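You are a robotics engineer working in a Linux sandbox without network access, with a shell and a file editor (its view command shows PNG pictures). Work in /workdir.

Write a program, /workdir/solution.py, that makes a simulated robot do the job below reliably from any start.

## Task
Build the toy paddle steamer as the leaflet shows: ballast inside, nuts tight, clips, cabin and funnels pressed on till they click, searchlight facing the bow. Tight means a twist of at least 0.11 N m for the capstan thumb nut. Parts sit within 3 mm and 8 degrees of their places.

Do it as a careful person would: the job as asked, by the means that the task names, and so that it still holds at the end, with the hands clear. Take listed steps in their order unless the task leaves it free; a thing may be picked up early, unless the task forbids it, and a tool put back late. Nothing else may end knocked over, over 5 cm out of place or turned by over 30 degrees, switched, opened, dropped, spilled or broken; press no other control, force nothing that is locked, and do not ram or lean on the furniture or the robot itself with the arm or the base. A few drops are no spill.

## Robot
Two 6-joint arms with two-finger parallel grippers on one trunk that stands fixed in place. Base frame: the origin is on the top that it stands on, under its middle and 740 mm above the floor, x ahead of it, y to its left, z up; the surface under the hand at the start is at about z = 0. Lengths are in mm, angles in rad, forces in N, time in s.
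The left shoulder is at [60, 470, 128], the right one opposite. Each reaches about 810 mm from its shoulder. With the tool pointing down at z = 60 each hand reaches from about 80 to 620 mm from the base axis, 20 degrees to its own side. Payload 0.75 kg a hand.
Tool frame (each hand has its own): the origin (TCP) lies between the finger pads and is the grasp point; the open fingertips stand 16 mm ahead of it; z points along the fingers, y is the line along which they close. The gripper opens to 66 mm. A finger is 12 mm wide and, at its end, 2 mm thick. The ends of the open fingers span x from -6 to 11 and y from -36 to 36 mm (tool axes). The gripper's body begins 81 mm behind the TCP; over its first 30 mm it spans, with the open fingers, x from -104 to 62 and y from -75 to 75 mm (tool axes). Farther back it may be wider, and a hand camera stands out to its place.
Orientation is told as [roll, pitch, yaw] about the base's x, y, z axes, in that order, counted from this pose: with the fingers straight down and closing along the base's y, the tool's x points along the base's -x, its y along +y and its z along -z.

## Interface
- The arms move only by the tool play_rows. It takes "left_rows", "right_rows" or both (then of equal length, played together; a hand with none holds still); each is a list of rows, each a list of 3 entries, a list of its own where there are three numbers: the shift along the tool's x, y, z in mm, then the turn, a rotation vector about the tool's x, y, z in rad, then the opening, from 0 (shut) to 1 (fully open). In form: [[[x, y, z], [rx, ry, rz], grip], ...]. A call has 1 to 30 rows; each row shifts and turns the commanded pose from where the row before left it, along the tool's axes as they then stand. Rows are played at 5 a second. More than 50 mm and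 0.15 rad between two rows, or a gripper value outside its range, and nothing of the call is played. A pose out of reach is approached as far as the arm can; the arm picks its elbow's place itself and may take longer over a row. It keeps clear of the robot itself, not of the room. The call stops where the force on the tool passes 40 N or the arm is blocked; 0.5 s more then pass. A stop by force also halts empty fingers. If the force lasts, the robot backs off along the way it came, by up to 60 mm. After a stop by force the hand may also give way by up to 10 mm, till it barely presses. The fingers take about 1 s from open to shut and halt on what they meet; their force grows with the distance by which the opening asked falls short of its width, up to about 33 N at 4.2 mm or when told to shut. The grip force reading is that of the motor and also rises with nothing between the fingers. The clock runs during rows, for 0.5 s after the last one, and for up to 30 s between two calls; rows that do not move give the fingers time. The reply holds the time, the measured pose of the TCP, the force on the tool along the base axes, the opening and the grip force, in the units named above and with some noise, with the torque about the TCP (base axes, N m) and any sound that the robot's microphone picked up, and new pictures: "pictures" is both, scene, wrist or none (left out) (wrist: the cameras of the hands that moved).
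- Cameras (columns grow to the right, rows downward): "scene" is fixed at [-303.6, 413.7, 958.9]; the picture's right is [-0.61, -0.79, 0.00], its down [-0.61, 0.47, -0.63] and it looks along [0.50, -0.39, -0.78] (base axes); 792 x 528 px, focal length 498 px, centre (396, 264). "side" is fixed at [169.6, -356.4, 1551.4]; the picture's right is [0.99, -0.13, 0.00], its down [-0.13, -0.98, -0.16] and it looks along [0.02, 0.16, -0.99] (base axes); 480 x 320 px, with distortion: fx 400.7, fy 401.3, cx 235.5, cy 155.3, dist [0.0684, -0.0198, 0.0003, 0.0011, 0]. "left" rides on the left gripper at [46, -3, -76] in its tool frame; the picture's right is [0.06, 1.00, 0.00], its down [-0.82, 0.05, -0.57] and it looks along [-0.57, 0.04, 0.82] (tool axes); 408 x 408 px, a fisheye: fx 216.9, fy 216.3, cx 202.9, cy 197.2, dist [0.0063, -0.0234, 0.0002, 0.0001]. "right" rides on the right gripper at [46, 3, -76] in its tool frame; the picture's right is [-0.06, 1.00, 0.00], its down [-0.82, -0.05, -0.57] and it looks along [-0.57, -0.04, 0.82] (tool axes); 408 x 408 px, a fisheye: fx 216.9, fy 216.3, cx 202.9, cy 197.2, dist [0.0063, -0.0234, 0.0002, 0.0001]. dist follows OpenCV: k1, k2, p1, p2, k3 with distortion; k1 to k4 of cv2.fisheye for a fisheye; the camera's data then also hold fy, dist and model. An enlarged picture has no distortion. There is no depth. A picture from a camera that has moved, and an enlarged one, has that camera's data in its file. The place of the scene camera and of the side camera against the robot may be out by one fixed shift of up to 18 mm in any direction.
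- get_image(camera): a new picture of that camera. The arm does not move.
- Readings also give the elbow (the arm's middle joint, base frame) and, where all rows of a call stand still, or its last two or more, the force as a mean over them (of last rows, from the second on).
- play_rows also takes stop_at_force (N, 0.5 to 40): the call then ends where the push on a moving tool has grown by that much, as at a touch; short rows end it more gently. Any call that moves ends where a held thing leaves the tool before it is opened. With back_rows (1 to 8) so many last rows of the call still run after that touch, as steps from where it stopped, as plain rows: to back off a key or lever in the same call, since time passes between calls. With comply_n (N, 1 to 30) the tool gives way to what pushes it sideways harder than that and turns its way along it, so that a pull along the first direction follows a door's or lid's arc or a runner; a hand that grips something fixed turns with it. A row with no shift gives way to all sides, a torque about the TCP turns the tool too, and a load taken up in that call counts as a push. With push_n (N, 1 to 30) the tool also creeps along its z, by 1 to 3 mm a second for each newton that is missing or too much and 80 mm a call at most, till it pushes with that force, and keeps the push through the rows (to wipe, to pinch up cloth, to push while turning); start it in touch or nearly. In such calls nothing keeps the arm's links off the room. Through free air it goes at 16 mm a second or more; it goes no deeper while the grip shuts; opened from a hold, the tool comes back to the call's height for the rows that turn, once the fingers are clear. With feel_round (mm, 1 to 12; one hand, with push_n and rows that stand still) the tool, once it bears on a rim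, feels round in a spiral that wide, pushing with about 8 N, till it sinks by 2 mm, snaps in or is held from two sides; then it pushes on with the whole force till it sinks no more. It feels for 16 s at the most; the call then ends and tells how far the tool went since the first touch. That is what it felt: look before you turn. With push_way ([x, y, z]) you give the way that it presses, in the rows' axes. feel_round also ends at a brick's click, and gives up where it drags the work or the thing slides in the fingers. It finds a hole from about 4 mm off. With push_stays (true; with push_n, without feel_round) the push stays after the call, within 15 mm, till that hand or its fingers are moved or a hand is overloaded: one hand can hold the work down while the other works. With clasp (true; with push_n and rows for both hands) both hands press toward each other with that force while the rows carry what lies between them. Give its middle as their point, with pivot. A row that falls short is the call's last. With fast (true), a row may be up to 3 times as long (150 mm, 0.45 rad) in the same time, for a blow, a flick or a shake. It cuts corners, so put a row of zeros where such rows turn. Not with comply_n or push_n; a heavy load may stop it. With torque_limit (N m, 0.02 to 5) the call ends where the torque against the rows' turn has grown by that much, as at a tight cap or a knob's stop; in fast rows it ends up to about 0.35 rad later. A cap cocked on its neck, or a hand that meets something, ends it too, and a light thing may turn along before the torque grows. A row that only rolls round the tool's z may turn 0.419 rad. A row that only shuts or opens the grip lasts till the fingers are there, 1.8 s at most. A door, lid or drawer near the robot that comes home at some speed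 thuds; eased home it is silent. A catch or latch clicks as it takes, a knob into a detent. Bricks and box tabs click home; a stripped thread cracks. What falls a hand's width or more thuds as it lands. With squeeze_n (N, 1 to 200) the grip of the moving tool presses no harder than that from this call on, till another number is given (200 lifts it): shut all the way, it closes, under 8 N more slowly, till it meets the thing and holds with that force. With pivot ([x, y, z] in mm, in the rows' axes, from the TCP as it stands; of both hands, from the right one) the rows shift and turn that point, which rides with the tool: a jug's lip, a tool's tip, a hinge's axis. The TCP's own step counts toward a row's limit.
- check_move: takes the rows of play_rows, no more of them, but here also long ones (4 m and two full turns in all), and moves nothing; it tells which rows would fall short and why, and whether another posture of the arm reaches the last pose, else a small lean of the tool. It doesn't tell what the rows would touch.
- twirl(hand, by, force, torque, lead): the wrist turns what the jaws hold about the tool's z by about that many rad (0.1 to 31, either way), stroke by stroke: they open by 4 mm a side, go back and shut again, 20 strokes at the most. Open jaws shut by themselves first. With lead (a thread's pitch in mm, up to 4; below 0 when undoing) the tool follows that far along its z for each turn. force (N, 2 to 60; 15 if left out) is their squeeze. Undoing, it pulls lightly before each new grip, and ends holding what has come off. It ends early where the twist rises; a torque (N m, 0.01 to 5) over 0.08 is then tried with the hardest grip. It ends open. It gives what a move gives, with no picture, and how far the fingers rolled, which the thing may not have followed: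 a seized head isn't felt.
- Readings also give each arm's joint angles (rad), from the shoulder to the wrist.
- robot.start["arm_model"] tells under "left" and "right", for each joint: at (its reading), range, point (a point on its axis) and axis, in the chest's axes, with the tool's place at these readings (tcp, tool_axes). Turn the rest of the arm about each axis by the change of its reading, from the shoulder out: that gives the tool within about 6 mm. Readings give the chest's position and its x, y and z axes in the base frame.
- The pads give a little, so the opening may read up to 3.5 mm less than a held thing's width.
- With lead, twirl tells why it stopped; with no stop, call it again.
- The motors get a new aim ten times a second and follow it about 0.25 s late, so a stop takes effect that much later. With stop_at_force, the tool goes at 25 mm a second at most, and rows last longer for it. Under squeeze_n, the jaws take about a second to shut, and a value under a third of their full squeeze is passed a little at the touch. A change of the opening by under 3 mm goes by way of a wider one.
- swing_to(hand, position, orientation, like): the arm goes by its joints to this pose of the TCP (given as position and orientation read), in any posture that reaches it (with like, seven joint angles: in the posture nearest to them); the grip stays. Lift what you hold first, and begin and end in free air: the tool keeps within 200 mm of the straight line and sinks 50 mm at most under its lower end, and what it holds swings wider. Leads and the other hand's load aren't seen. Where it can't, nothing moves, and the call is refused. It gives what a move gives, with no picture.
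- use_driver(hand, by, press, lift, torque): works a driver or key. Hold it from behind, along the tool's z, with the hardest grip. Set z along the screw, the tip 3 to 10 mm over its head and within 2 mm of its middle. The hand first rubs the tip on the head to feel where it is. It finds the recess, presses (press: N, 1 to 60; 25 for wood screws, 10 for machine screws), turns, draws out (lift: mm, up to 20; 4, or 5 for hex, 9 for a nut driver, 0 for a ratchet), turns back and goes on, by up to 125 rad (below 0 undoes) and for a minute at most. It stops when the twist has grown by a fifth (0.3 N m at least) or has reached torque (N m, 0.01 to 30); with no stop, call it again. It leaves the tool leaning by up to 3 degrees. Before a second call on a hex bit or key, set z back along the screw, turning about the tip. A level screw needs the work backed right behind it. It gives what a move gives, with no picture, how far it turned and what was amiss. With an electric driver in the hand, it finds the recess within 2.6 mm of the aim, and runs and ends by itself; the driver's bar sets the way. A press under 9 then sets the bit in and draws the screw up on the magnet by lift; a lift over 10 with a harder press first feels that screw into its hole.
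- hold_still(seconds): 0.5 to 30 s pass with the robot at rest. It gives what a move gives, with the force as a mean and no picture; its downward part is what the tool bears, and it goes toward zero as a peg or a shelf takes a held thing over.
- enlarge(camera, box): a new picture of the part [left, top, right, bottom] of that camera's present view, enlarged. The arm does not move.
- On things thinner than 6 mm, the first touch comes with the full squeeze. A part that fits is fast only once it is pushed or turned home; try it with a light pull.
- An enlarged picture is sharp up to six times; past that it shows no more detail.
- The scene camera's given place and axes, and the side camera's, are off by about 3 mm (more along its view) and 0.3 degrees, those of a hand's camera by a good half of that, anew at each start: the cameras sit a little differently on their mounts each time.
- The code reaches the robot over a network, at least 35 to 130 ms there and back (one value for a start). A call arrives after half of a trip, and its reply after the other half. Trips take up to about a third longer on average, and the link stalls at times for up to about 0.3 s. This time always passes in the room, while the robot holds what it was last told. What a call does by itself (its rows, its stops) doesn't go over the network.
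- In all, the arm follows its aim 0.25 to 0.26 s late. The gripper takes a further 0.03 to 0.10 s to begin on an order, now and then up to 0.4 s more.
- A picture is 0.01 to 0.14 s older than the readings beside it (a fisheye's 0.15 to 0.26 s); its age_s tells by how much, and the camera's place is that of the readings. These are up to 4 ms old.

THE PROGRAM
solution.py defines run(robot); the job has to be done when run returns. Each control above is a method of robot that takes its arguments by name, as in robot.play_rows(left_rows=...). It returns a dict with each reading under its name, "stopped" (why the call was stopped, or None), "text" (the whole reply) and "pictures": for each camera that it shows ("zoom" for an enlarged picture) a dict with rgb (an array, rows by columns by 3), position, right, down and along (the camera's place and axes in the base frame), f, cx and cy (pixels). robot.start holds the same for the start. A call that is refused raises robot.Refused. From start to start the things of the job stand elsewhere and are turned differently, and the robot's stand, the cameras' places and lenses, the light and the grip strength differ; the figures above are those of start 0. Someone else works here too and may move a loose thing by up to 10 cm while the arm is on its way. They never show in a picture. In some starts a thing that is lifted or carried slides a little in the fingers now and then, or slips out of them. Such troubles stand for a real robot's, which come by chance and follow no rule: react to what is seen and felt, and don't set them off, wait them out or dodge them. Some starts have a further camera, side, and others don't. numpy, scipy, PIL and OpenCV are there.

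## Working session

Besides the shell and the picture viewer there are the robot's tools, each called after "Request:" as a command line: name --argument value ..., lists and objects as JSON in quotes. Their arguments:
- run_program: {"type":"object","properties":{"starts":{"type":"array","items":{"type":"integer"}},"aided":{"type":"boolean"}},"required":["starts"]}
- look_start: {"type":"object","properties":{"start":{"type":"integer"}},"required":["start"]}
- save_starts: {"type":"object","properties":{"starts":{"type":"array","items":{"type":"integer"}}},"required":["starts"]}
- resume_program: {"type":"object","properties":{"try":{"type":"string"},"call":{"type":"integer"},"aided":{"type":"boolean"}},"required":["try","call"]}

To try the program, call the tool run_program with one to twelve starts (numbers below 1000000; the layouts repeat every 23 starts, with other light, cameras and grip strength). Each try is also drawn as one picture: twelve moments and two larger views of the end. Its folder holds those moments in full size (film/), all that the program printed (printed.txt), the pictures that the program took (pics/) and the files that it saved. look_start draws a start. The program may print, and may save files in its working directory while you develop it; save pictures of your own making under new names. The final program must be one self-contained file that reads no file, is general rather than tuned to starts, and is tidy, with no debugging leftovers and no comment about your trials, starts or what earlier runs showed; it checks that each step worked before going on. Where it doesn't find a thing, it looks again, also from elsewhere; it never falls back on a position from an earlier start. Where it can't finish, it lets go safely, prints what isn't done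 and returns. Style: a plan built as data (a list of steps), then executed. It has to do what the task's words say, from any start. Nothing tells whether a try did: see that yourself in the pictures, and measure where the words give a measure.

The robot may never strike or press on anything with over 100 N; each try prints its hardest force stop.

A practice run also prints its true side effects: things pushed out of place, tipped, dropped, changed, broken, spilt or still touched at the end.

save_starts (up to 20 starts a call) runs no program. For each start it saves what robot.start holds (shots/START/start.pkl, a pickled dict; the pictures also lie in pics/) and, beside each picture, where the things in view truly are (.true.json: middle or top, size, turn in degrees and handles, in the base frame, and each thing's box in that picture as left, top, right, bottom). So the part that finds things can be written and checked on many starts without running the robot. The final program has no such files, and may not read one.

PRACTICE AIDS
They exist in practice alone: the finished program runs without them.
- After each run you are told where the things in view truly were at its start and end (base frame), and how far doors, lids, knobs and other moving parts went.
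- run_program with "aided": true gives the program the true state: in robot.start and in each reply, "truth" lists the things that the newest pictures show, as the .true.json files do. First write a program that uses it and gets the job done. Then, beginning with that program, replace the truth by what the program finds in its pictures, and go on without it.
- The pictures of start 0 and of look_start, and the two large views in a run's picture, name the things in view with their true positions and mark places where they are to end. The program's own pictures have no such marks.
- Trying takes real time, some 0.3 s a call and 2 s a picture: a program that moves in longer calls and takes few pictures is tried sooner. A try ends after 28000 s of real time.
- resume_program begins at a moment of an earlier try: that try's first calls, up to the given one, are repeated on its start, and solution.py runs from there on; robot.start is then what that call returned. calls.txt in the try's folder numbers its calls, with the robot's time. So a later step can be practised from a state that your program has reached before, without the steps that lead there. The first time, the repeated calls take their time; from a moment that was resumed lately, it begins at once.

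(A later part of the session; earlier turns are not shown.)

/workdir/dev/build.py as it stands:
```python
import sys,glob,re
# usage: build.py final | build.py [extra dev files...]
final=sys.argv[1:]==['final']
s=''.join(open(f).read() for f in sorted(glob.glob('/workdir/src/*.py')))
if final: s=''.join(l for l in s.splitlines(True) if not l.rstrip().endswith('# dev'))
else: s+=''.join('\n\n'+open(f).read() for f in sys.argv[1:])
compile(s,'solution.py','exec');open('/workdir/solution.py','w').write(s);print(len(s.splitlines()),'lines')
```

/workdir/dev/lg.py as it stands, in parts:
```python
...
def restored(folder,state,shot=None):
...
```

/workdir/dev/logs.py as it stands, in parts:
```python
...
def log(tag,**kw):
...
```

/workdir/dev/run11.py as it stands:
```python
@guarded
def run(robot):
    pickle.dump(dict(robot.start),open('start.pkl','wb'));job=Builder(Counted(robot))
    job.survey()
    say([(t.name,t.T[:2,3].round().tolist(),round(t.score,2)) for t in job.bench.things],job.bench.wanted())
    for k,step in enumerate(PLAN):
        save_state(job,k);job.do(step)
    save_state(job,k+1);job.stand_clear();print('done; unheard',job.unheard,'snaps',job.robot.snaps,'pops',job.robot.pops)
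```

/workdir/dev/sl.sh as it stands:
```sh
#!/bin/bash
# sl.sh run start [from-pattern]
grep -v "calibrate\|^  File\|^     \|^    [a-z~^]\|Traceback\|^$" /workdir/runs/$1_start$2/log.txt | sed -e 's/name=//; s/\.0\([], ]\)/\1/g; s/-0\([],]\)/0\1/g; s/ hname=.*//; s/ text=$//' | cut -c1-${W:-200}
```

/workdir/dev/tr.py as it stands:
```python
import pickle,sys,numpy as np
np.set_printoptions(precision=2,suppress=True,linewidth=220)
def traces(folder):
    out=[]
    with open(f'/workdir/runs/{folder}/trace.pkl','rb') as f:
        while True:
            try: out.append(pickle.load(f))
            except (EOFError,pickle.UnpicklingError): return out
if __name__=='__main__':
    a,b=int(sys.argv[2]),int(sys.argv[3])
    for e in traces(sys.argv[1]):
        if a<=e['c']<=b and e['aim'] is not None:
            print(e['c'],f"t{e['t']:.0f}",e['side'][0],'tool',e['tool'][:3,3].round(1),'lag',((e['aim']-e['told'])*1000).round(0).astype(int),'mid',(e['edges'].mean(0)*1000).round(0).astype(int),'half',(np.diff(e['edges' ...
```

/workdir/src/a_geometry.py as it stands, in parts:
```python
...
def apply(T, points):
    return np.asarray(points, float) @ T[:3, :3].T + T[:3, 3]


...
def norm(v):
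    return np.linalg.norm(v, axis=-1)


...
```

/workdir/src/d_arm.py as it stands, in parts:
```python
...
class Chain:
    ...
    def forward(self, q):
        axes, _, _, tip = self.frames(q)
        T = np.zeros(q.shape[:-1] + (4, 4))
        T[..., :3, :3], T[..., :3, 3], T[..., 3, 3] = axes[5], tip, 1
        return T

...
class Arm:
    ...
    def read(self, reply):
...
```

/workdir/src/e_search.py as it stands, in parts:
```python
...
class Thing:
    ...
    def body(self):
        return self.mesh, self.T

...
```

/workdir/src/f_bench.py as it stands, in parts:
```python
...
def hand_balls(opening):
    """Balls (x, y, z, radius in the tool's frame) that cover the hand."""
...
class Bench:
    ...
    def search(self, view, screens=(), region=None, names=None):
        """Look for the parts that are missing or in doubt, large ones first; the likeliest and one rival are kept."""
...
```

```bash
cd /workdir; python3 dev/lg.py 023_start11 53 59 61 70 w=1400; W=170 dev/sl.sh 023 11 | sed -n '/== step 1 /,/== step 2 /p' | tail -22
```

```text
#113 t407 c244 mouth hull support=0.96 seen=91 moved=[0.02,-0.01,0.75,0,0,-0.01]
#114 t416 c250 trim tries=5 miss=[0.03,0.58,0,0.08,0.47,0.15] above=5.26
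#115 t418 c252 dip ballast miss=[-0.72,-0.17,0.37,-0.19,-0.17,0.14]
#116 t421 c254 press newtons=2 left=4.61 force=[-0.08,-0.9,-0.18] heard=
#117 t427 c256 press newtons=4 left=4.37 force=[3.49,4.69,9.77] heard=
#118 t433 c259 trouble what=Trouble('the ballast does not go on')
#119 t440 c263 held ballast support=[0.96,0.96] seen=315 moved=[-0.63,0.23,1.72,0,-0.03,-0.01]
#120 t447 c267 down ballast z=0.15
#121 t452 c270 plan ballast cost=1.28 lean=0 yaw=180 side=right at=[439.15,-170.69,0] relay=None
#122 t453 c272 locate ballast score=0.93 moved=[1.12,1.44,-1.06,0.01,-0.02,0.01]
#123 t457 c275 close ballast score=0.94 moved=[0.11,0.15,-0.48,0,-0.01,-0.01]
#124 t463 c279 grip ballast width=29.5 miss=[-0.56,-0.18,0.83,0,0.01,0.01] shift=[0.19,0.2,-0.01,0,0,0]
#125 t471 c282 boat support=0.96 moved=[-1.24,0.76,0.06,0,0,0]
#126 t471 c283 held ballast support=[0.96,0.96] seen=299 moved=[0.78,-0.22,-1.38,0,0.01,0.01]
#127 t471 c283 mouth hull support=0.96 seen=165 moved=[0.24,-0.8,0.41,0.01,-0.01,0]
#128 t473 c285 held ballast support=[0.96,0.96] seen=304 moved=[0.01,-0.23,0.08,0,0,0]
#129 t473 c285 mouth hull support=0.94 seen=93 moved=[0.43,-0.02,0.57,0,0,0.01]
#130 t479 c289 trim tries=3 miss=[0.05,-0.08,0,-0.49,0.29,0.21] above=5.79
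#131 t481 c291 dip ballast miss=[0.25,-0.62,-2.76,-0.33,0.44,-0.19]
#132 t486 c296 boat support=0.96 moved=[-0.03,1.3,0.42,0,0,0]
#133 t486 c297 seat ballast support=0.95 paint=0.99 across=0.56 along=3.22 turn=[-7.51,-0.51,1.17]
== step 2 port clip call 297 t 486 cpu 26
```

View /workdir/pics/m.png

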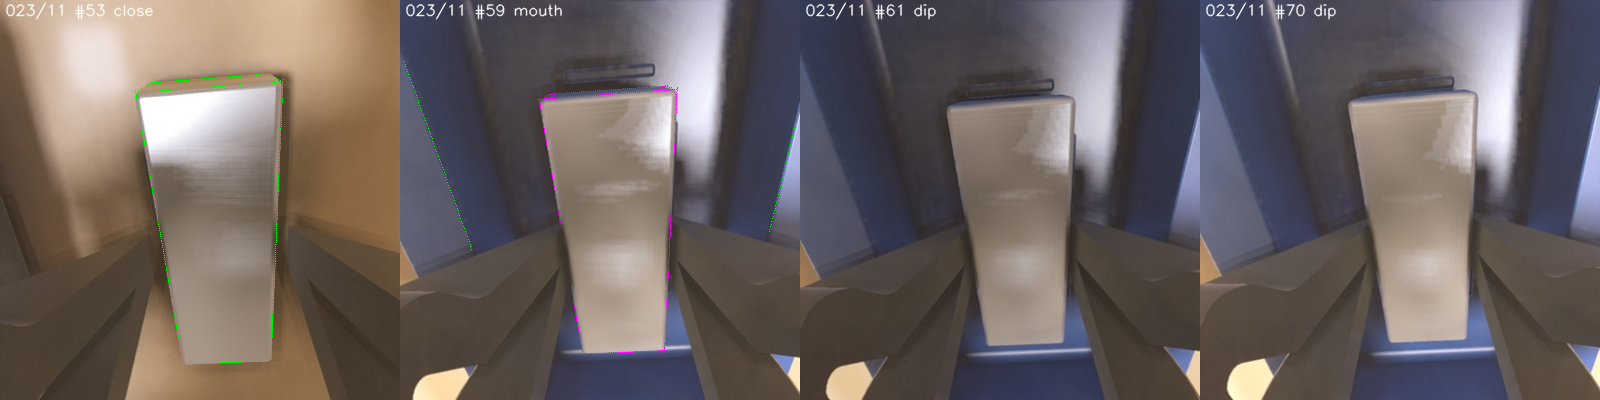

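```bash
cd /workdir; cat dev/tj.py; python3 dev/tj.py 023_start11 120 128; cat > dev/g1.py <<'E'
import sys;sys.path.insert(0,'/workdir/dev')
from lg import *
import glob,re
G=[];A=[]
for f in sorted(glob.glob('/workdir/runs/02[23]_start*/log.txt')):
    for l in open(f):
        m=re.search(r' grip name=(.*) width.*miss=\[([^\]]*)\]',l)
        if m: G.append([float(x) for x in m[2].split(',')][:3])
        m=re.search(r'trim .* above=(\S+)',l)
        if m: A.append(float(m[1]))
G=np.array(G);A=np.array(A)
print(len(G),'xy',np.percentile(norm(G[:,:2]),[50,90,97,100]),'z',np.percentile(G[:,2],[0,3,10,50,90,97,100]))
print(len(A),np.percentile(A,[0,1,3,10,50,90,97,100]))
E
python3 dev/g1.py
```

```text
import sys;sys.path.insert(0,'/workdir/dev')
from tr import *
a,b=int(sys.argv[2]),int(sys.argv[3]);prev=None
for e in traces(sys.argv[1]):
    if a<=e['c']<=b and e['aim'] is not None:
        if prev is not None and prev['side']==e['side']:
            print(e['c'],'daim',((e['aim']-prev['aim'])*1000).round(1),'dq',((e['told']-prev['told'])*1000).round(1),'lag',((e['aim']-e['told'])*1000).round().astype(int),'dp',(e['tool']-prev['tool'])[:3,3].round(1))
        else: print(e['c'],e['side'],e['told'],e['tool'][:3,3])
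        prev=e
121 right [ 0.87  1.09  0.54 -0.    1.53  2.34] [429.86 -45.37  53.26]
122 daim [  3.6   5.7  81.7  -1.8 -77.8   5.4] dq [  0.4   3.7  67.7  -7.  -71.4   8.3] lag [  1  -1  18   7 -14   0] dp [ -0.1  -1.9 -22.3]
123 daim [ 2.1  2.1  2.   6.1 -5.1 -6.9] dq [-0.6  1.2  6.   7.1 -8.6 -4.5] lag [  3   0  14   6 -10  -2] dp [-0.7  0.8 -2.5]
125 daim [-11.1 -60.3  89.6  22.8 -87.9 -13.9] dq [ -3.9 -21.9  70.8  19.  -69.8  -7.5] lag [ -4 -38  33   9 -28  -9] dp [-2.1  0.  -8.7]
126 daim [ -4.  -15.3  18.8   3.8 -18.1  -6.4] dq [ -2.1 -10.5  20.5   4.  -20.4 -10.2] lag [ -6 -43  31   9 -26  -5] dp [ 0.3 -0.3 -0.2]
127 daim [ -1.9  -4.8 -13.7  -0.2   3.6   6.2] dq [ -3.8  -2.3   4.9   1.7 -11.   -0.3] lag [ -4 -46  13   7 -12   1] dp [ 2.2 -0.3 -0.1]
128 daim [0. 0. 0. 0. 0. 0.] dq [-1.5 -1.3  1.2  1.4  0.1  1.2] lag [ -2 -44  11   6 -12   0] dp [ 0.3 -0.5  0.4]
214 xy [0.59 1.68 2.16 3.48] z [-3.35 -1.28 -0.73  0.1   1.52  3.45 37.41]
362 [-3.55 -1.96  0.27  1.98  4.49  7.82  9.42 13.9 ]
```

```bash
cd /workdir; W=190 dev/sl.sh 023 12 | sed -n '/== step 10 /,$p' | grep -v ' held ' | head -32; grep -h "TEXT" runs/02[23]_start*/log.txt | sed 's/play_rows [0-9]*$//' | sed 's/[0-9.]\+/N/g' | sort | uniq -c | sort -rn | head -12
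```

```text
== step 10 port funnel call 778 t 1147 cpu 60
#304 t1147 c778 plan funnel cost=1.3 lean=10 yaw=45 side=right at=[384.8,-235.75,1.15] relay=None
#305 t1155 c781 locate funnel score=0.91 moved=[0.89,0.42,1.96,0.04,0.01,0]
#306 t1158 c784 close funnel score=0.93 moved=[0.3,0.34,0.34,0,0,0.11]
#307 t1161 c786 grip funnel width=16.6 miss=[-0.04,0.74,-0.61,0,0,0] shift=[-0.31,0.31,-1.29,0,0,0.01]
#308 t1170 c789 boat support=0.83 moved=[0.13,-1.09,-0.29,-0.01,-0.01,-0.01]
#310 t1170 c790 mouth cabin support=0.9 seen=212 moved=[0.18,-0.38,-0.58,0,0,0]
#312 t1172 c792 mouth cabin support=0.91 seen=174 moved=[0.14,-0.41,-0.61,0,0,0]
#313 t1174 c793 trim tries=0 miss=[-0.22,0.11,0,0.09,0.09,0.3] above=2.35
#314 t1176 c795 dip funnel miss=[-0.07,0.14,-0.29,-0.26,0.24,-0.25]
#315 t1179 c797 dip funnel miss=[0.67,0.72,-3.68,-0.79,0.49,-0.32]
#316 t1184 c800 dip funnel miss=[0.06,0.34,-3.83,-0.51,0.65,-0.31]
#317 t1197 c805 boat support=0.81 moved=[-0.03,3.04,-0.43,0.02,0.02,0.01]
#319 t1197 c806 mouth cabin support=0.89 seen=172 moved=[0.64,0.06,0.56,-0.01,0.03,0]
#321 t1201 c809 mouth cabin support=0.95 seen=114 moved=[1.84,0.11,-0.17,0.01,0.06,-0.01]
#322 t1204 c811 trim tries=1 miss=[-0.17,0.06,0,-0.06,0.29,0.04] above=5.96
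#323 t1206 c813 dip funnel miss=[0.62,-1.63,-5.63,-0.67,0,0.16]
#324 t1210 c815 press newtons=8 left=1.56 force=[-6.41,-12.07,6.34] heard=
   TEXT heard: pop play_rows 816
#325 t1212 c816 press newtons=14 left=1.47 force=[-2.75,-5.1,16.47] heard=
#326 t1217 c818 press newtons=20 left=1.21 force=[1.25,1.27,26.39] heard=
#327 t1222 c820 press newtons=26 left=-0.97 force=[4.4,7.55,34.44] heard=
#328 t1230 c825 boat support=0.57 moved=[2.63,2.49,1.28,0,-0.03,0]
#330 t1230 c826 mouth cabin support=0.53 seen=156 moved=[-2.23,-0.26,-0.09,0,0.01,-0.07]
#332 t1234 c828 mouth cabin support=0.74 seen=143 moved=[-1.31,1.06,0.04,0,0,-0.05]
#333 t1243 c834 trim tries=5 miss=[0.05,0.09,0,0.26,0.32,-0.15] above=1.48
#334 t1245 c836 dip funnel miss=[-0.4,1.12,-7.19,-1.21,-0.06,0.5]
#335 t1248 c838 press newtons=8 left=0.26 force=[2.39,2.37,10.42] heard=
#336 t1250 c839 press newtons=14 left=-0.05 force=[8.36,13.32,22.93] heard=
#337 t1256 c841 press newtons=20 left=-0.57 force=[1.84,2.54,25.04] heard=
#338 t1261 c843 press newtons=26 left=-1.05 force=[2.58,3.85,30.98] heard=
#339 t1277 c849 boat support=0.21 moved=[-2.58,-0.21,-0.56,-0.01,0.04,-0.01]
     45    TEXT heard: snap 
     20    TEXT right hand out of reach, approached as far as the arm can: row N (row N: the arm would meet the robot's body; short by N mm and N rad) 
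     19    TEXT heard: snap
     14    TEXT heard: pop
      9    TEXT heard: pop 
      6    TEXT heard: snap, pop 
      3    TEXT the left tool went since the first touch: [N, N, -N]
      3    TEXT the left tool went since the first touch: [N, -N, -N]
      3    TEXT the left tool went since the first touch: [-N, N, -N]
      1    TEXT the right tool went since the first touch: [-N, N, -N]
      1    TEXT the right tool went since the first touch: [-N, -N, -N]
      1    TEXT the left tool went since the first touch: [-N, -N, -N]
```

```bash
cd /workdir; python3 dev/lg.py 023_start12 312 316 317 321 323 328 330 334 w=1600; grep -h -B3 "robot's body" runs/02[23]_start*/log.txt | cut -c1-200 | head -12; grep -c "robot's body" runs/02[23]_start*/log.txt
```

```text
== step 19 pennant call 1131 t 1725 cpu 47
#473 t1725 c1131 plan name=pennant cost=2.12 lean=20.0 yaw=0.0 side=right at=[149.32,-355.79,0.47] relay=None
#474 t1729 c1133 locate name=pennant score=0.94 moved=[-0.23,-0.98,0.57,-0.01,-0.0,0.01]
   TEXT right hand out of reach, approached as far as the arm can: row 3 (row 3: the arm would meet the robot's body; short by 12.0 mm and 0.017 rad)
--
== step 17 searchlight call 1063 t 1581 cpu 67
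#398 t1581 c1063 plan name=searchlight cost=7.57 lean=30.0 yaw=270.0 side=right at=[235.4,-382.33,1.88] relay=None
#399 t1589 c1066 locate name=searchlight score=0.88 moved=[3.06,4.91,-0.03,-0.0,-0.01,0.05]
   TEXT right hand out of reach, approached as far as the arm can: row 3 (row 3: the arm would meet the robot's body; short by 5.0 mm and 0.017 rad) play_rows 1067
   TEXT right hand out of reach, approached as far as the arm can: row 2 (row 2: the arm would meet the robot's body; short by 5.0 mm and 0.017 rad) play_rows 1068
   TEXT right hand out of reach, approached as far as the arm can: row 1 (row 1: the arm would meet the robot's body; short by 16.0 mm and 0.017 rad) play_rows 1069
   TEXT right hand out of reach, approached as far as the arm can: row 1 (row 1: the arm would meet the robot's body; short by 3.0 mm and 0.017 rad) play_rows 1070
runs/022_start10/log.txt:0
runs/022_start13/log.txt:0
runs/022_start2/log.txt:0
runs/022_start5/log.txt:0
runs/022_start7/log.txt:0
runs/022_start8/log.txt:1
runs/023_start11/log.txt:0
runs/023_start12/log.txt:0
runs/023_start14/log.txt:0
runs/023_start15/log.txt:0
runs/023_start16/log.txt:20
runs/023_start17/log.txt:0
runs/023_start18/log.txt:0
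runs/023_start9/log.txt:0
```

View /workdir/pics/m.png

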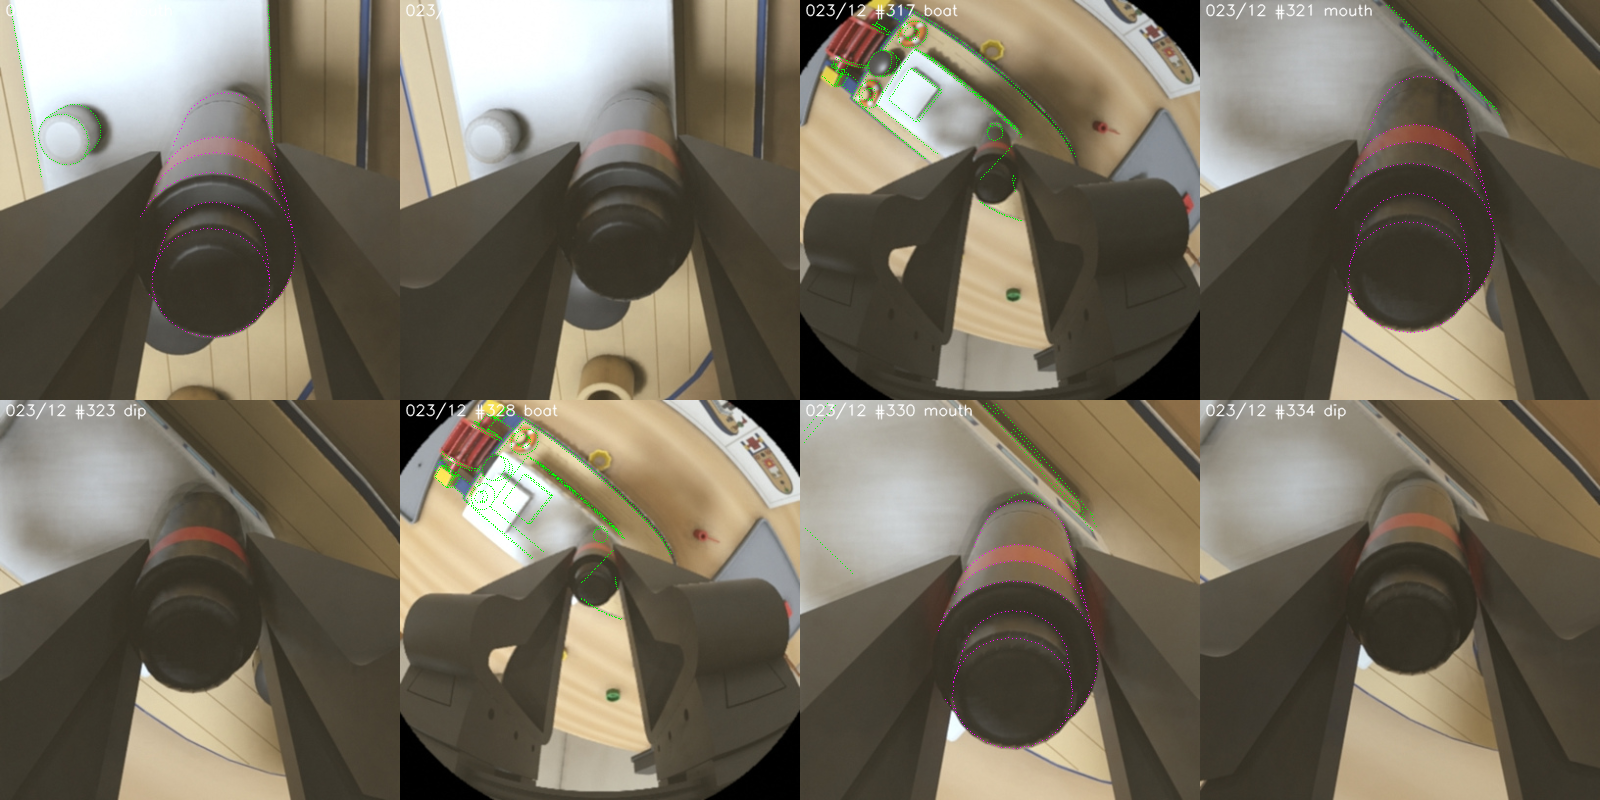

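```bash
cd /workdir; python3 dev/build.py dev/logs.py dev/run11.py >/dev/null; cat dev/tr.py; cat > dev/b1.py <<'E'
import sys;sys.path.insert(0,'/workdir/dev')
from tr import *
from lg import *
import re
balls=hand_balls(32)
job=restored('023_start16',17)
def marg(arm,q):
    T=arm.chain.forward(q);p=apply(T,balls[:,:3]);d=np.maximum(norm(p[:,:2]-arm.chain.shoulder[:2])-75,p[:,2]-190)-balls[:,3];k=np.argmin(d);return d[k],balls[k],p[k]
for f in ['023_start16','022_start8']:
    calls=[int(m) for m in re.findall(r"robot's body.*play_rows (\d+)",open(f'runs/{f}/log.txt').read())] or [1134]
    for e in traces(f):
        if e['c'] in calls:
            arm=job.arms[e['side']=='right'];print(f,e['c'],e['told'].round(2),*marg(arm,e['told']),marg(arm,e['aim'])[0].round())
# closest approach without complaint
out=[]
for f in sorted(os.listdir('runs')):
    if f[:3] in('022','023') and f!='023_start16':
        es=traces(f);m=[(marg(job.arms[e['side']=='right'],e['told'])[0],e['c'],e['told'].round(2).tolist()) for e in es];out.append((f,min(m)))
for o in out: print(o)
E
python3 dev/b1.py
```

```text
import pickle,sys,numpy as np
np.set_printoptions(precision=2,suppress=True,linewidth=220)
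def traces(folder):
    out=[]
    with open(f'/workdir/runs/{folder}/trace.pkl','rb') as f:
        while True:
            try: out.append(pickle.load(f))
            except (EOFError,pickle.UnpicklingError): return out
if __name__=='__main__':
    a,b=int(sys.argv[2]),int(sys.argv[3])
    for e in traces(sys.argv[1]):
        if a<=e['c']<=b and e['aim'] is not None:
            print(e['c'],f"t{e['t']:.0f}",e['side'][0],'tool',e['tool'][:3,3].round(1),'lag',((e['aim']-e['told'])*1000).round(0).astype(int),'mid',(e['edges'].mean(0)*1000).round(0).astype(int),'half',(np.diff(e['edges'],axis=0)[0]*500).round(0).astype(int),'F',e['force'].round(0).astype(int),'M',e['torque'],'w',e['width'],e['grasp'])
023_start16 1067 [-0.05 -0.37  2.59  0.71  0.84  1.57] 6.101280354870099 [-94. -18. -97.  16.] [ 155.13 -488.59   97.11] 7.0
023_start16 1068 [-0.05 -0.37  2.59  0.71  0.84  1.57] 5.915073401644975 [-94. -18. -97.  16.] [ 154.94 -488.63   96.09] 9.0
023_start16 1069 [-0.05 -0.37  2.59  0.71  0.84  1.57] 5.996978752083095 [-94. -18. -97.  16.] [ 155.   -488.74   96.01] 9.0
023_start16 1070 [-0.05 -0.36  2.59  0.72  0.83  1.56] 6.393539267227084 [-94. -18. -97.  16.] [ 155.43 -488.61   95.31] 6.0
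023_start16 1072 [-0.05 -0.36  2.59  0.72  0.83  1.56] 6.596256798669145 [-94. -18. -97.  16.] [ 155.69 -488.32   95.44] 5.0
023_start16 1073 [-0.05 -0.36  2.59  0.72  0.83  1.56] 6.399774874493474 [-94. -18. -97.  16.] [ 155.49 -488.32   95.34] 5.0
023_start16 1074 [-0.05 -0.36  2.59  0.72  0.83  1.56] 6.391445389087011 [-94. -18. -97.  16.] [ 155.47 -488.37   95.25] 5.0
023_start16 1097 [-0.05 -0.36  2.59  0.72  0.83  1.56] 7.179455598904553 [-94. -18. -97.  16.] [ 156.14 -489.08   95.77] 7.0
023_start16 1099 [-0.05 -0.36  2.59  0.72  0.83  1.56] 6.800998724166831 [-94. -18. -97.  16.] [ 155.81 -488.78   95.22] 8.0
023_start16 1100 [-0.05 -0.36  2.59  0.72  0.83  1.56] 6.702838839901162 [-94. -18. -97.  16.] [ 155.71 -488.78   95.02] 6.0
023_start16 1102 [-0.05 -0.36  2.59  0.72  0.83  1.56] 6.517763013524757 [-94. -18. -97.  16.] [ 155.53 -488.75   95.05] 5.0
023_start16 1103 [-0.05 -0.36  2.59  0.72  0.83  1.56] 6.360661065097204 [-94. -18. -97.  16.] [ 155.38 -488.7    94.98] 5.0
023_start16 1104 [-0.05 -0.36  2.59  0.72  0.83  1.56] 6.262503126583837 [-94. -18. -97.  16.] [ 155.28 -488.7    94.88] 5.0
023_start16 1127 [-0.05 -0.37  2.59  0.71  0.83  1.58] 5.709175419270849 [-94. -18. -97.  16.] [ 154.87 -487.9    96.74] 5.0
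023_start16 1128 [-0.04 -0.36  2.59  0.71  0.83  1.58] 5.806321509936794 [-94. -18. -97.  16.] [ 155.01 -487.67   95.87] 7.0
023_start16 1129 [-0.04 -0.36  2.59  0.71  0.83  1.58] 5.707981110871998 [-94. -18. -97.  16.] [ 154.91 -487.67   95.77] 6.0
023_start16 1130 [-0.05 -0.36  2.59  0.71  0.83  1.57] 5.7087633732728165 [-94. -18. -97.  16.] [ 154.87 -487.88   95.59] 5.0
023_start16 1132 [-0.05 -0.36  2.59  0.71  0.83  1.58] 5.3729330684867165 [-94. -18. -97.  16.] [ 154.56 -487.72   95.49] 6.0
023_start16 1133 [-0.05 -0.36  2.59  0.71  0.83  1.58] 5.2746184431636465 [-94. -18. -97.  16.] [ 154.46 -487.72   95.39] 6.0
023_start16 1134 [-0.05 -0.37  2.59  0.71  0.83  1.58] 4.998093409733315 [-94. -18. -97.  16.] [ 154.16 -487.82   95.49] 6.0
022_start8 1134 [ 0.64 -0.11  2.31  0.25  1.27  0.35] 10.465923758753789 [ 54. -67. -89.  14.] [ 146.13 -420.7   167.65] 11.0
('022_start10', (np.float64(50.99019340783116), 68, [-0.23, -0.23, 1.98, -0.39, 1.8, 2.54]))
('022_start13', (np.float64(57.606484805665815), 62, [0.13, -0.4, 1.96, -0.01, 1.58, 1.32]))
('022_start2', (np.float64(31.51210113923963), 1275, [-0.2, -0.63, 2.01, -0.04, 1.76, 2.93]))
('022_start5', (np.float64(56.76888812418514), 64, [-0.24, -0.21, 1.96, -0.3, 1.76, 2.54]))
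('022_start7', (np.float64(42.222773487656426), 58, [-0.72, -0.41, 2.02, -0.12, 1.64, -1.1]))
('022_start8', (np.float64(7.148437572689815), 750, [-1.0, -0.27, 2.33, 0.08, 1.14, -1.24]))
('023_start11', (np.float64(4.855890842145229), 1126, [0.8, -0.23, 2.51, 0.03, 0.83, 2.36]))
('023_start12', (np.float64(-3.5763089927950915), 253, [-0.87, -0.28, 2.44, 0.06, 0.98, 0.57]))
('023_start14', (np.float64(11.035606814561703), 1028, [-0.55, -0.23, 2.4, -0.07, 1.12, -0.25]))
('023_start15', (np.float64(5.432199295659544), 81, [-1.69, -0.36, 2.27, 0.03, 1.19, -1.03]))
('023_start17', (np.float64(34.69958812734991), 189, [-0.66, -0.11, 2.29, -0.02, 1.0, -0.78]))
('023_start18', (np.float64(34.562353011848316), 1798, [0.07, 0.02, 2.13, 0.42, 1.7, 0.44]))
('023_start9', (np.float64(31.386123745366547), 74, [1.93, -0.55, 2.04, 0.05, 1.66, -2.37]))
```

```bash
cd /workdir; W=150 dev/sl.sh 023 16 | sed -n '/== step 8 /,/== step 9 /p' | grep -v ' held \| boat ' | head -48
```

```text
== step 8 bow nut call 491 t 747 cpu 37
#182 t754 c507 inspect side=left point=[335,455,0]
#183 t757 c509 inspect side=left point=[508.35,562.09,0]
#184 t763 c511 inspect side=left point=[314.79,635.66,0]
#185 t767 c513 inspect side=left point=[224.23,273.75,0]
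#186 t770 c515 inspect side=left point=[57.81,198.9,0]
#187 t772 c517 inspect side=left point=[200.05,29.95,0]
#188 t784 c520 inspect side=right point=[119.72,-170.66,0]
#189 t787 c522 inspect side=right point=[330.96,-205.21,0]
#190 t790 c524 inspect side=right point=[486.5,-346.35,0]
#191 t793 c526 inspect side=right point=[295.9,-417.67,0]
#192 t797 c528 inspect side=right point=[396.43,-16.16,0]
#193 t804 c531 inspect side=left point=[395.74,182.43,0]
#194 t808 c533 inspect side=left point=[516.74,366.09,0]
#195 t818 c536 inspect side=left point=[108.77,642.45,0]
#196 t820 c538 inspect side=left point=[205.6,480.53,0]
#197 t824 c540 inspect side=left point=[63.83,333.4,0]
#198 t829 c541 route spare=-23.82 start=[0.05,-0.21,1.57,0.01,1.74,0.04] goal=[1.63,0.04,1.66,0.01,1.71,0.06] side=right
#199 t829 c541 trouble what=Trouble('there is no clear way for the arm')
#200 t829 c541 plan nut cost=0.05 lean=0 yaw=315 side=left at=[177.36,332.95,2.42] relay=None
#201 t833 c543 locate nut score=0.8 moved=[0.62,1.24,1.27,0.02,-0.01,0]
#202 t836 c546 close nut score=0.9 moved=[-0.4,-0.25,0.06,0,0.01,-0.05]
#203 t842 c550 grip nut width=22.5 miss=[-0.69,-1.38,1.26,0,0,0] shift=[0.31,-0.38,0.78,0,0,0]
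#206 t849 c554 mouth hull support=0.93 seen=41 moved=[-0.02,-0.15,-0.02,0,0,0]
#208 t851 c556 mouth hull support=0.92 seen=58 moved=[-0.05,-0.23,0.28,0,0,0]
#209 t861 c563 trim tries=6 miss=[0.5,-0.32,0,-0.23,0.23,-0.14] above=4.52
#210 t863 c565 dip nut miss=[0.94,-0.59,0.72,0.06,-0.23,-0.08]
#211 t867 c567 dip nut miss=[0.23,-0.35,0.14,0.45,-0.1,-0.14]
#212 t873 c570 dip nut miss=[-1.74,-0.84,-1.15,0.55,0.07,-0.48]
#215 t879 c575 mouth hull support=0.94 seen=51 moved=[-0.44,0.41,0.73,-0.01,0,0]
#217 t882 c577 mouth hull support=1.03 seen=47 moved=[-0.38,-0.38,-0.52,0,0.01,0]
#218 t892 c584 trim tries=6 miss=[0.25,-0.57,0,0.47,0.07,0.1] above=8.95
#219 t894 c586 dip nut miss=[1.64,-1.06,0.67,-0.24,0,-0.09]
#220 t898 c588 dip nut miss=[1.63,-0.7,-0.22,-0.21,0.05,-0.14]
#221 t904 c591 dip nut miss=[3.28,-1.66,1.16,-0.68,-0.22,-0.26]
#224 t909 c596 mouth hull support=0.93 seen=42 moved=[0.24,-0.27,-0.19,0,0,0]
#226 t915 c600 mouth hull support=1.04 seen=13 moved=[-0.7,0.29,-0.23,0,0,0]
#227 t916 c601 trim tries=0 miss=[-0.09,-0.34,0,-0.04,-0.32,0.22] above=1.98
#228 t918 c603 dip nut miss=[0.15,-0.26,-1.4,-0.04,0.4,-0.33]
#229 t922 c605 dip nut miss=[0.68,0.02,-2.21,0,0.27,-0.39]
#230 t928 c608 dip nut miss=[0.21,0.23,-2.01,0.12,0.24,-0.5]
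#233 t933 c613 mouth hull support=0.95 seen=58 moved=[-0.15,0.21,-0.17,-0.01,0,0]
#235 t937 c616 mouth hull support=1.03 seen=44 moved=[-0.84,-0.65,-0.25,0,0,0]
#236 t941 c619 trim tries=2 miss=[0.33,0.34,0,0.22,0.26,0.18] above=5.73
#237 t944 c621 dip nut miss=[1.04,-0.68,-0.06,-0.17,-0.29,-0.17]
#238 t948 c623 dip nut miss=[1.25,-0.19,-0.84,0.04,-0.15,-0.34]
#239 t953 c626 dip nut miss=[0.71,0.35,-1.52,0.12,0,-0.57]
#242 t958 c631 mouth hull support=0.96 seen=46 moved=[0.55,-0.51,-0.29,0,0,0]
```

```bash
cd /workdir; grep -l "Lost\|left the" runs/*/log.txt | tr '\n' ' '; grep -h "STOPPED" runs/0[12]*/log.txt | cut -c1-90 | sed 's/[0-9.]\+/N/g' | sort | uniq -c | sort -rn | head; grep -h "plan name=pennant" runs/02*/log.txt | sed 's/.*cost/cost/' | cut -c1-50 | tr '\n' ';'
```

```text
runs/021_start1/log.txt runs/021_start2/log.txt runs/021_start3/log.txt runs/021_start5/log.txt runs/021_start6/log.txt runs/022_start13/log.txt      17    STOPPED play_rows stopped in row N (right hand): the force on the tool passed its limit
      3    STOPPED play_rows stopped in row N (left hand): the held thing left the tool; the comma
      3    STOPPED play_rows stopped in row N (left hand): the force on the tool passed its limit 
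      2    STOPPED twirl the grip shut on nothing [('right_position', [N, -N, N]), ('ri
      2    STOPPED twirl the arm has no room for the strokes [('left_position', [N, N, N
      2    STOPPED play_rows stopped in row N (right hand): it sank and bears again, or is held fr
      2    STOPPED play_rows stopped in row N (left hand): it sank and bears again, or is held fro
      1    STOPPED play_rows stopped in row N (right hand): the held thing left the tool; the comm
      1    STOPPED play_rows stopped in row N (right hand): the held thing left the tool; the com
      1    STOPPED play_rows stopped in row N (left hand): the held thing left the tool; the comm
cost=23.99 lean=30.0 yaw=180.0 side=right at=[338.;cost=2.12 lean=20.0 yaw=0.0 side=right at=[149.32,;cost=0.32 lean=0.0 yaw=180.0 side=right at=[174.29;cost=0.17 lean=0.0 yaw=0.0 side=right at=[305.54,-;cost=0.07 lean=0.0 yaw=180.0 side=right at=[453.84;cost=0.42 lean=0.0 yaw=180.0 side=right at=[303.04;cost=0.13 lean=0.0 yaw=180.0 side=right at=[254.87;cost=0.66 lean=10.0 yaw=0.0 side=right at=[175.69,;cost=0.22 lean=0.0 yaw=180.0 side=right at=[363.03;cost=0.62 lean=10.0 yaw=180.0 side=right at=[139.4;
```

```bash
cd /workdir; for f in 021_start1 021_start2 021_start3 021_start5 021_start6 022_start13; do echo "-- $f"; grep -n -B2 -A2 "left the tool" runs/$f/log.txt | cut -c1-210 | sed 's/stopped in row//; s/the held thing left the tool.*\[(.\(left\|right\)_position/LEFT TOOL/' | head -12; done
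```

```text
-- 021_start1
224-#212 t765 c488 boat support=0.86 moved=[-0.8,0.86,-0.02,-0.0,0.0,0.0]
225-#213 t765 c489 nut name=nut support=0.94 moved=[0.44,-1.31,0.72]
226:   STOPPED play_rows  14 (left hand): LEFT TOOL', [310.3, 91.6, 71.3]), ('left_force', [-1.9, 2.9, -1.1]), ('lef
227-#214 t775 c494 stroke twist=-0.04 z=73.62 width=12.7
228-#215 t781 c498 boat support=0.17 moved=[0.88,3.35,-0.85,0.01,0.02,0.05]
-- 021_start2
362-#349 t1326 c809 boat support=0.87 moved=[-0.49,-0.24,-0.01,-0.0,0.0,0.01]
363-#350 t1326 c810 nut name=nut support=0.93 moved=[0.34,-0.1,0.02]
364:   STOPPED play_rows  8 (right hand): LEFT TOOL', [322.0, -41.3, 73.9]), ('right_force', [-0.7, -3.5, -0.7]), (
365-#351 t1335 c815 stroke twist=-0.05 z=73.24 width=10.4
366-#352 t1340 c819 boat support=0.27 moved=[-5.82,-0.36,0.37,-0.01,0.01,0.03]
-- 021_start3
191-#179 t631 c413 boat support=0.88 moved=[-1.05,-0.47,0.11,-0.0,0.0,0.0]
192-#180 t631 c414 nut name=nut support=0.96 moved=[0.28,-0.31,0.5]
193:   STOPPED play_rows  7 (left hand): LEFT TOOL', [330.0, 88.1, 71.7]), ('left_force', [-3.4, 3.0, -1.6]), ('left
194-#181 t639 c419 stroke twist=0.02 z=74.41 width=14.3
195-#182 t643 c423 boat support=0.19 moved=[2.51,2.89,-3.1,0.0,0.01,0.01]
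-- 021_start5
319-#306 t1194 c765 boat support=0.83 moved=[0.9,-0.04,-0.01,0.0,0.0,-0.0]
320-#307 t1194 c766 nut name=nut support=0.91 moved=[0.23,0.37,0.13]
321:   STOPPED play_rows  12 (right hand): LEFT TOOL', [314.1, -116.4, 69.1]), ('right_force', [0.6, 0.3, 1.4]), ('
322-#308 t1203 c771 stroke twist=0.04 z=72.85 width=13.9
323-#309 t1209 c775 boat support=0.35 moved=[15.24,-8.53,5.5,-0.04,0.01,0.11]
-- 021_start6
189-#177 t674 c423 boat support=0.91 moved=[-0.7,-0.04,0.19,-0.0,0.0,0.01]
190-#178 t674 c424 nut name=nut support=0.95 moved=[0.15,-0.1,0.26]
191:   STOPPED play_rows  8 (left hand): LEFT TOOL', [318.4, 92.6, 71.3]), ('left_force', [-0.2, -2.3, 0.5]), ('left
192-#179 t681 c428 stroke twist=0.02 z=74.55 width=16.3
193-#180 t686 c432 boat support=0.59 moved=[14.61,-8.56,0.17,-0.01,0.01,-0.16]
-- 022_start13
222-#217 t983 c617 boat support=0.82 moved=[-0.1,-1.04,0.25,0.0,0.0,-0.0]
223-#218 t987 c619 boat support=0.74 moved=[0.55,1.12,-0.58,-0.0,-0.0,-0.0]
224:   STOPPED play_rows  7 (left hand): LEFT TOOL', [354.4, 96.9, 113.4]), ('left_force', [1.3, -1.6, 0.6]), ('left
225-Traceback (most recent call last):
226-  File "solution.py", line 2281, in run
```

```bash
cd /workdir; W=170 dev/sl.sh 022 13 | tail -22 | cut -c1-170; ls runs/022_start13 runs/022_start13/film
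```

```text
#199 t908 c565 tap k=9 miss=[-2.17,1.46,1.12,0.98,1.24,-0.08]
#200 t921 c574 trim tries=7 miss=[-0.38,-0.22,0,-0.27,-0.85,-0.06] above=1.54
#201 t923 c575 tap k=10 miss=[-1.41,-1.47,1,0.11,1.02,0.07]
#202 t932 c581 trim tries=4 miss=[-0.27,0.03,0,0.13,-0.63,0.03] above=2.06
#203 t933 c582 tap k=11 miss=[-0.55,-3.5,1.11,-0.29,0.86,-0.02]
#204 t946 c591 trim tries=7 miss=[-0.38,-0.37,0,-0.15,-0.17,-0.01] above=2.15
#205 t948 c592 tap k=12 miss=[1.9,-1.42,1.37,0.15,0.05,-0.05]
#206 t948 c593 method2 deck miss=[1.9,-1.42,1.37,0.15,0.05,-0.05] force=[-1.94,1.95,7.18]
#207 t954 c597 boat support=0.82 moved=[-1.75,-0.78,0.33,0,0,0]
#208 t957 c599 boat support=0.75 moved=[-0.1,1.16,-0.43,0,0,0]
#209 t959 c601 held deck support=[0.77,0.77] seen=267 moved=[-0.18,0.17,0.04,0,0,0]
#210 t959 c601 mouth hull support=0 seen=0 moved=[0,0,0,0,0,0]
#211 t963 c604 held deck support=[0.78,0.78] seen=267 moved=[0.1,0.1,0.05,0,0,0]
#212 t963 c604 mouth hull support=0 seen=0 moved=[0,0,0,0,0,0]
#213 t966 c606 trim tries=1 miss=[0.25,-0.23,0,0.09,-0.04,-0.14] above=4.51
#214 t968 c608 dip deck miss=[0.06,0.09,0.87,0.43,0.44,0]
#215 t972 c610 dip deck miss=[0.32,-0.31,0.89,0.42,0.32,0.05]
#216 t978 c613 dip deck miss=[0.62,-0.11,1.31,0.59,0.32,0.22]
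#217 t983 c617 boat support=0.82 moved=[-0.1,-1.04,0.25,0,0,0]
#218 t987 c619 boat support=0.74 moved=[0.55,1.12,-0.58,0,0,0]
   STOPPED play_rows stopped in row 7 (left hand): the held thing left the tool; the commanded pose is now the measured one [('left_position', [354.4, 96.9, 113.4]), ('le
<run_path>.Lost: the deck slipped out of the fingers
runs/022_start13:
calls.txt
film
film.png
log.pkl
log.txt
pics
printed.txt
solution.py
start.pkl
state4.pkl
trace.pkl

runs/022_start13/film:
00_0s.png
01_38s.png
02_70s.png
03_120s.png
04_176s.png
05_236s.png
06_327s.png
07_403s.png
08_561s.png
09_771s.png
10_857s.png
11_989s.png
```

```bash
cd /workdir; cat > dev/h2.py <<'E'
import sys,re,os;sys.path.insert(0,'/workdir/dev')
from tr import *
R=[]
for f in sorted(os.listdir('runs')):
    if f[:3]!='023': continue
    es={e['c']:e for e in traces(f)};L=[(int(m[1]),m[2],m[3]) for m in re.finditer(r'c(\d+) (\w+) (.*)',open(f'runs/{f}/log.txt').read())]
    L=[l for l in L if l[1] in('boat','mouth','trim')]
    for a,b,c,d in zip(L,L[1:],L[2:],L[3:]):
        if (a[1],b[1],c[1],d[1])==('boat','mouth','mouth','trim'):
            above=float(d[2].split('above=')[1]);zm=es[d[0]]['tool'][2,3]-above
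            z=[es[k]['tool'][2,3]-zm for k in range(b[0]-3,d[0]+1) if k in es and es[k]['side']==es[d[0]]['side']]
            zs=[es[k]['tool'][2,3]-zm for k in range(b[0],c[0]) if k in es]
            z0=[es[k] for k in range(b[0]-4,b[0]) if k in es][-1]
            R.append((zs[0],f[9:],b[0],round(z0['tool'][2,3]-zm,1),np.round(zs,1).tolist(),round(above,1),(z0['edges'][:,1:3].T*1000).round().tolist(),((z0['aim']-z0['told'])[1:3]*1000).round().tolist(),((es[b[0]+1]['aim']-es[b[0]+1]['told'])[1:3]*1000).round().tolist()))
R.sort();print(len(R),np.percentile([r[0] for r in R],[0,2,5,10,25,50,75,90,100]))
for r in R[:14]+R[-4:]: print(*r[1:])
E
python3 dev/h2.py
```

```text
184 [-11.82  -1.79  -0.06   1.21   3.52   4.85   5.96   8.16  22.08]
9 661 40.0 [-11.8, -9.8, -4.1] -3.4 [[-26.0, 13.0], [-5.0, 10.0]] [-11.0, 28.0] [4.0, 22.0]
15 833 27.2 [-7.0, 2.8, 5.1] 8.0 [[-19.0, 1.0], [-0.0, 4.0]] [-4.0, 19.0] [-40.0, 10.0]
18 761 39.6 [-6.5, -3.7, -0.3] 1.2 [[-33.0, 6.0], [-5.0, 5.0]] [-13.0, 15.0] [10.0, 6.0]
18 344 25.8 [-3.0, 3.4, 8.3] 8.1 [[-22.0, 7.0], [-4.0, 1.0]] [-42.0, 42.0] [-44.0, 18.0]
9 768 24.0 [-1.2, 4.5, -1.1] 2.3 [[-29.0, 9.0], [-9.0, 6.0]] [-0.0, 3.0] [-44.0, 17.0]
12 427 29.7 [-1.1, 4.3] 8.5 [[-41.0, -15.0], [2.0, 20.0]] [-9.0, 10.0] [-8.0, 10.0]
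14 258 36.9 [-1.1, -1.8, 3.1] 8.7 [[-46.0, -0.0], [-23.0, -20.0]] [-27.0, -18.0] [7.0, -16.0]
14 917 19.8 [-0.8, -0.2] 2.5 [[-48.0, -1.0], [19.0, 24.0]] [-13.0, 36.0] [-9.0, 24.0]
16 1185 28.5 [-0.5, 9.5, 6.5] 7.0 [[-35.0, 10.0], [-25.0, -9.0]] [-29.0, -8.0] [13.0, -21.0]
15 653 23.0 [-0.1, 6.1] 5.8 [[-23.0, 12.0], [-3.0, 8.0]] [-45.0, 43.0] [-48.0, 33.0]
18 152 18.8 [-0.0, 2.1, 5.9] 6.8 [[-7.0, 28.0], [-16.0, 2.0]] [-26.0, 24.0] [-31.0, 17.0]
15 970 25.0 [0.1, 4.3, 1.2] 1.8 [[-33.0, 5.0], [2.0, 19.0]] [8.0, -3.0] [7.0, 9.0]
15 1007 24.9 [0.1, 4.6] 2.2 [[-15.0, 15.0], [-9.0, 2.0]] [1.0, 3.0] [-42.0, 20.0]
17 122 26.2 [0.2, 2.7, 3.2] 5.6 [[-23.0, 7.0], [-6.0, 6.0]] [3.0, 17.0] [-34.0, 16.0]
17 961 19.0 [14.0, 6.9] 5.8 [[-23.0, 2.0], [-13.0, -0.0]] [-38.0, 7.0] [-3.0, 3.0]
12 866 17.6 [16.6, 12.7, 12.0] 11.5 [[-16.0, 30.0], [-13.0, 4.0]] [11.0, -9.0] [-21.0, 13.0]
12 347 13.7 [18.0, 4.8] 5.5 [[-10.0, 10.0], [-19.0, -1.0]] [-27.0, -0.0] [23.0, -26.0]
12 905 16.4 [22.1, 15.3, 14.6] 13.9 [[-17.0, 29.0], [-17.0, 1.0]] [13.0, -20.0] [-18.0, 13.0]
```

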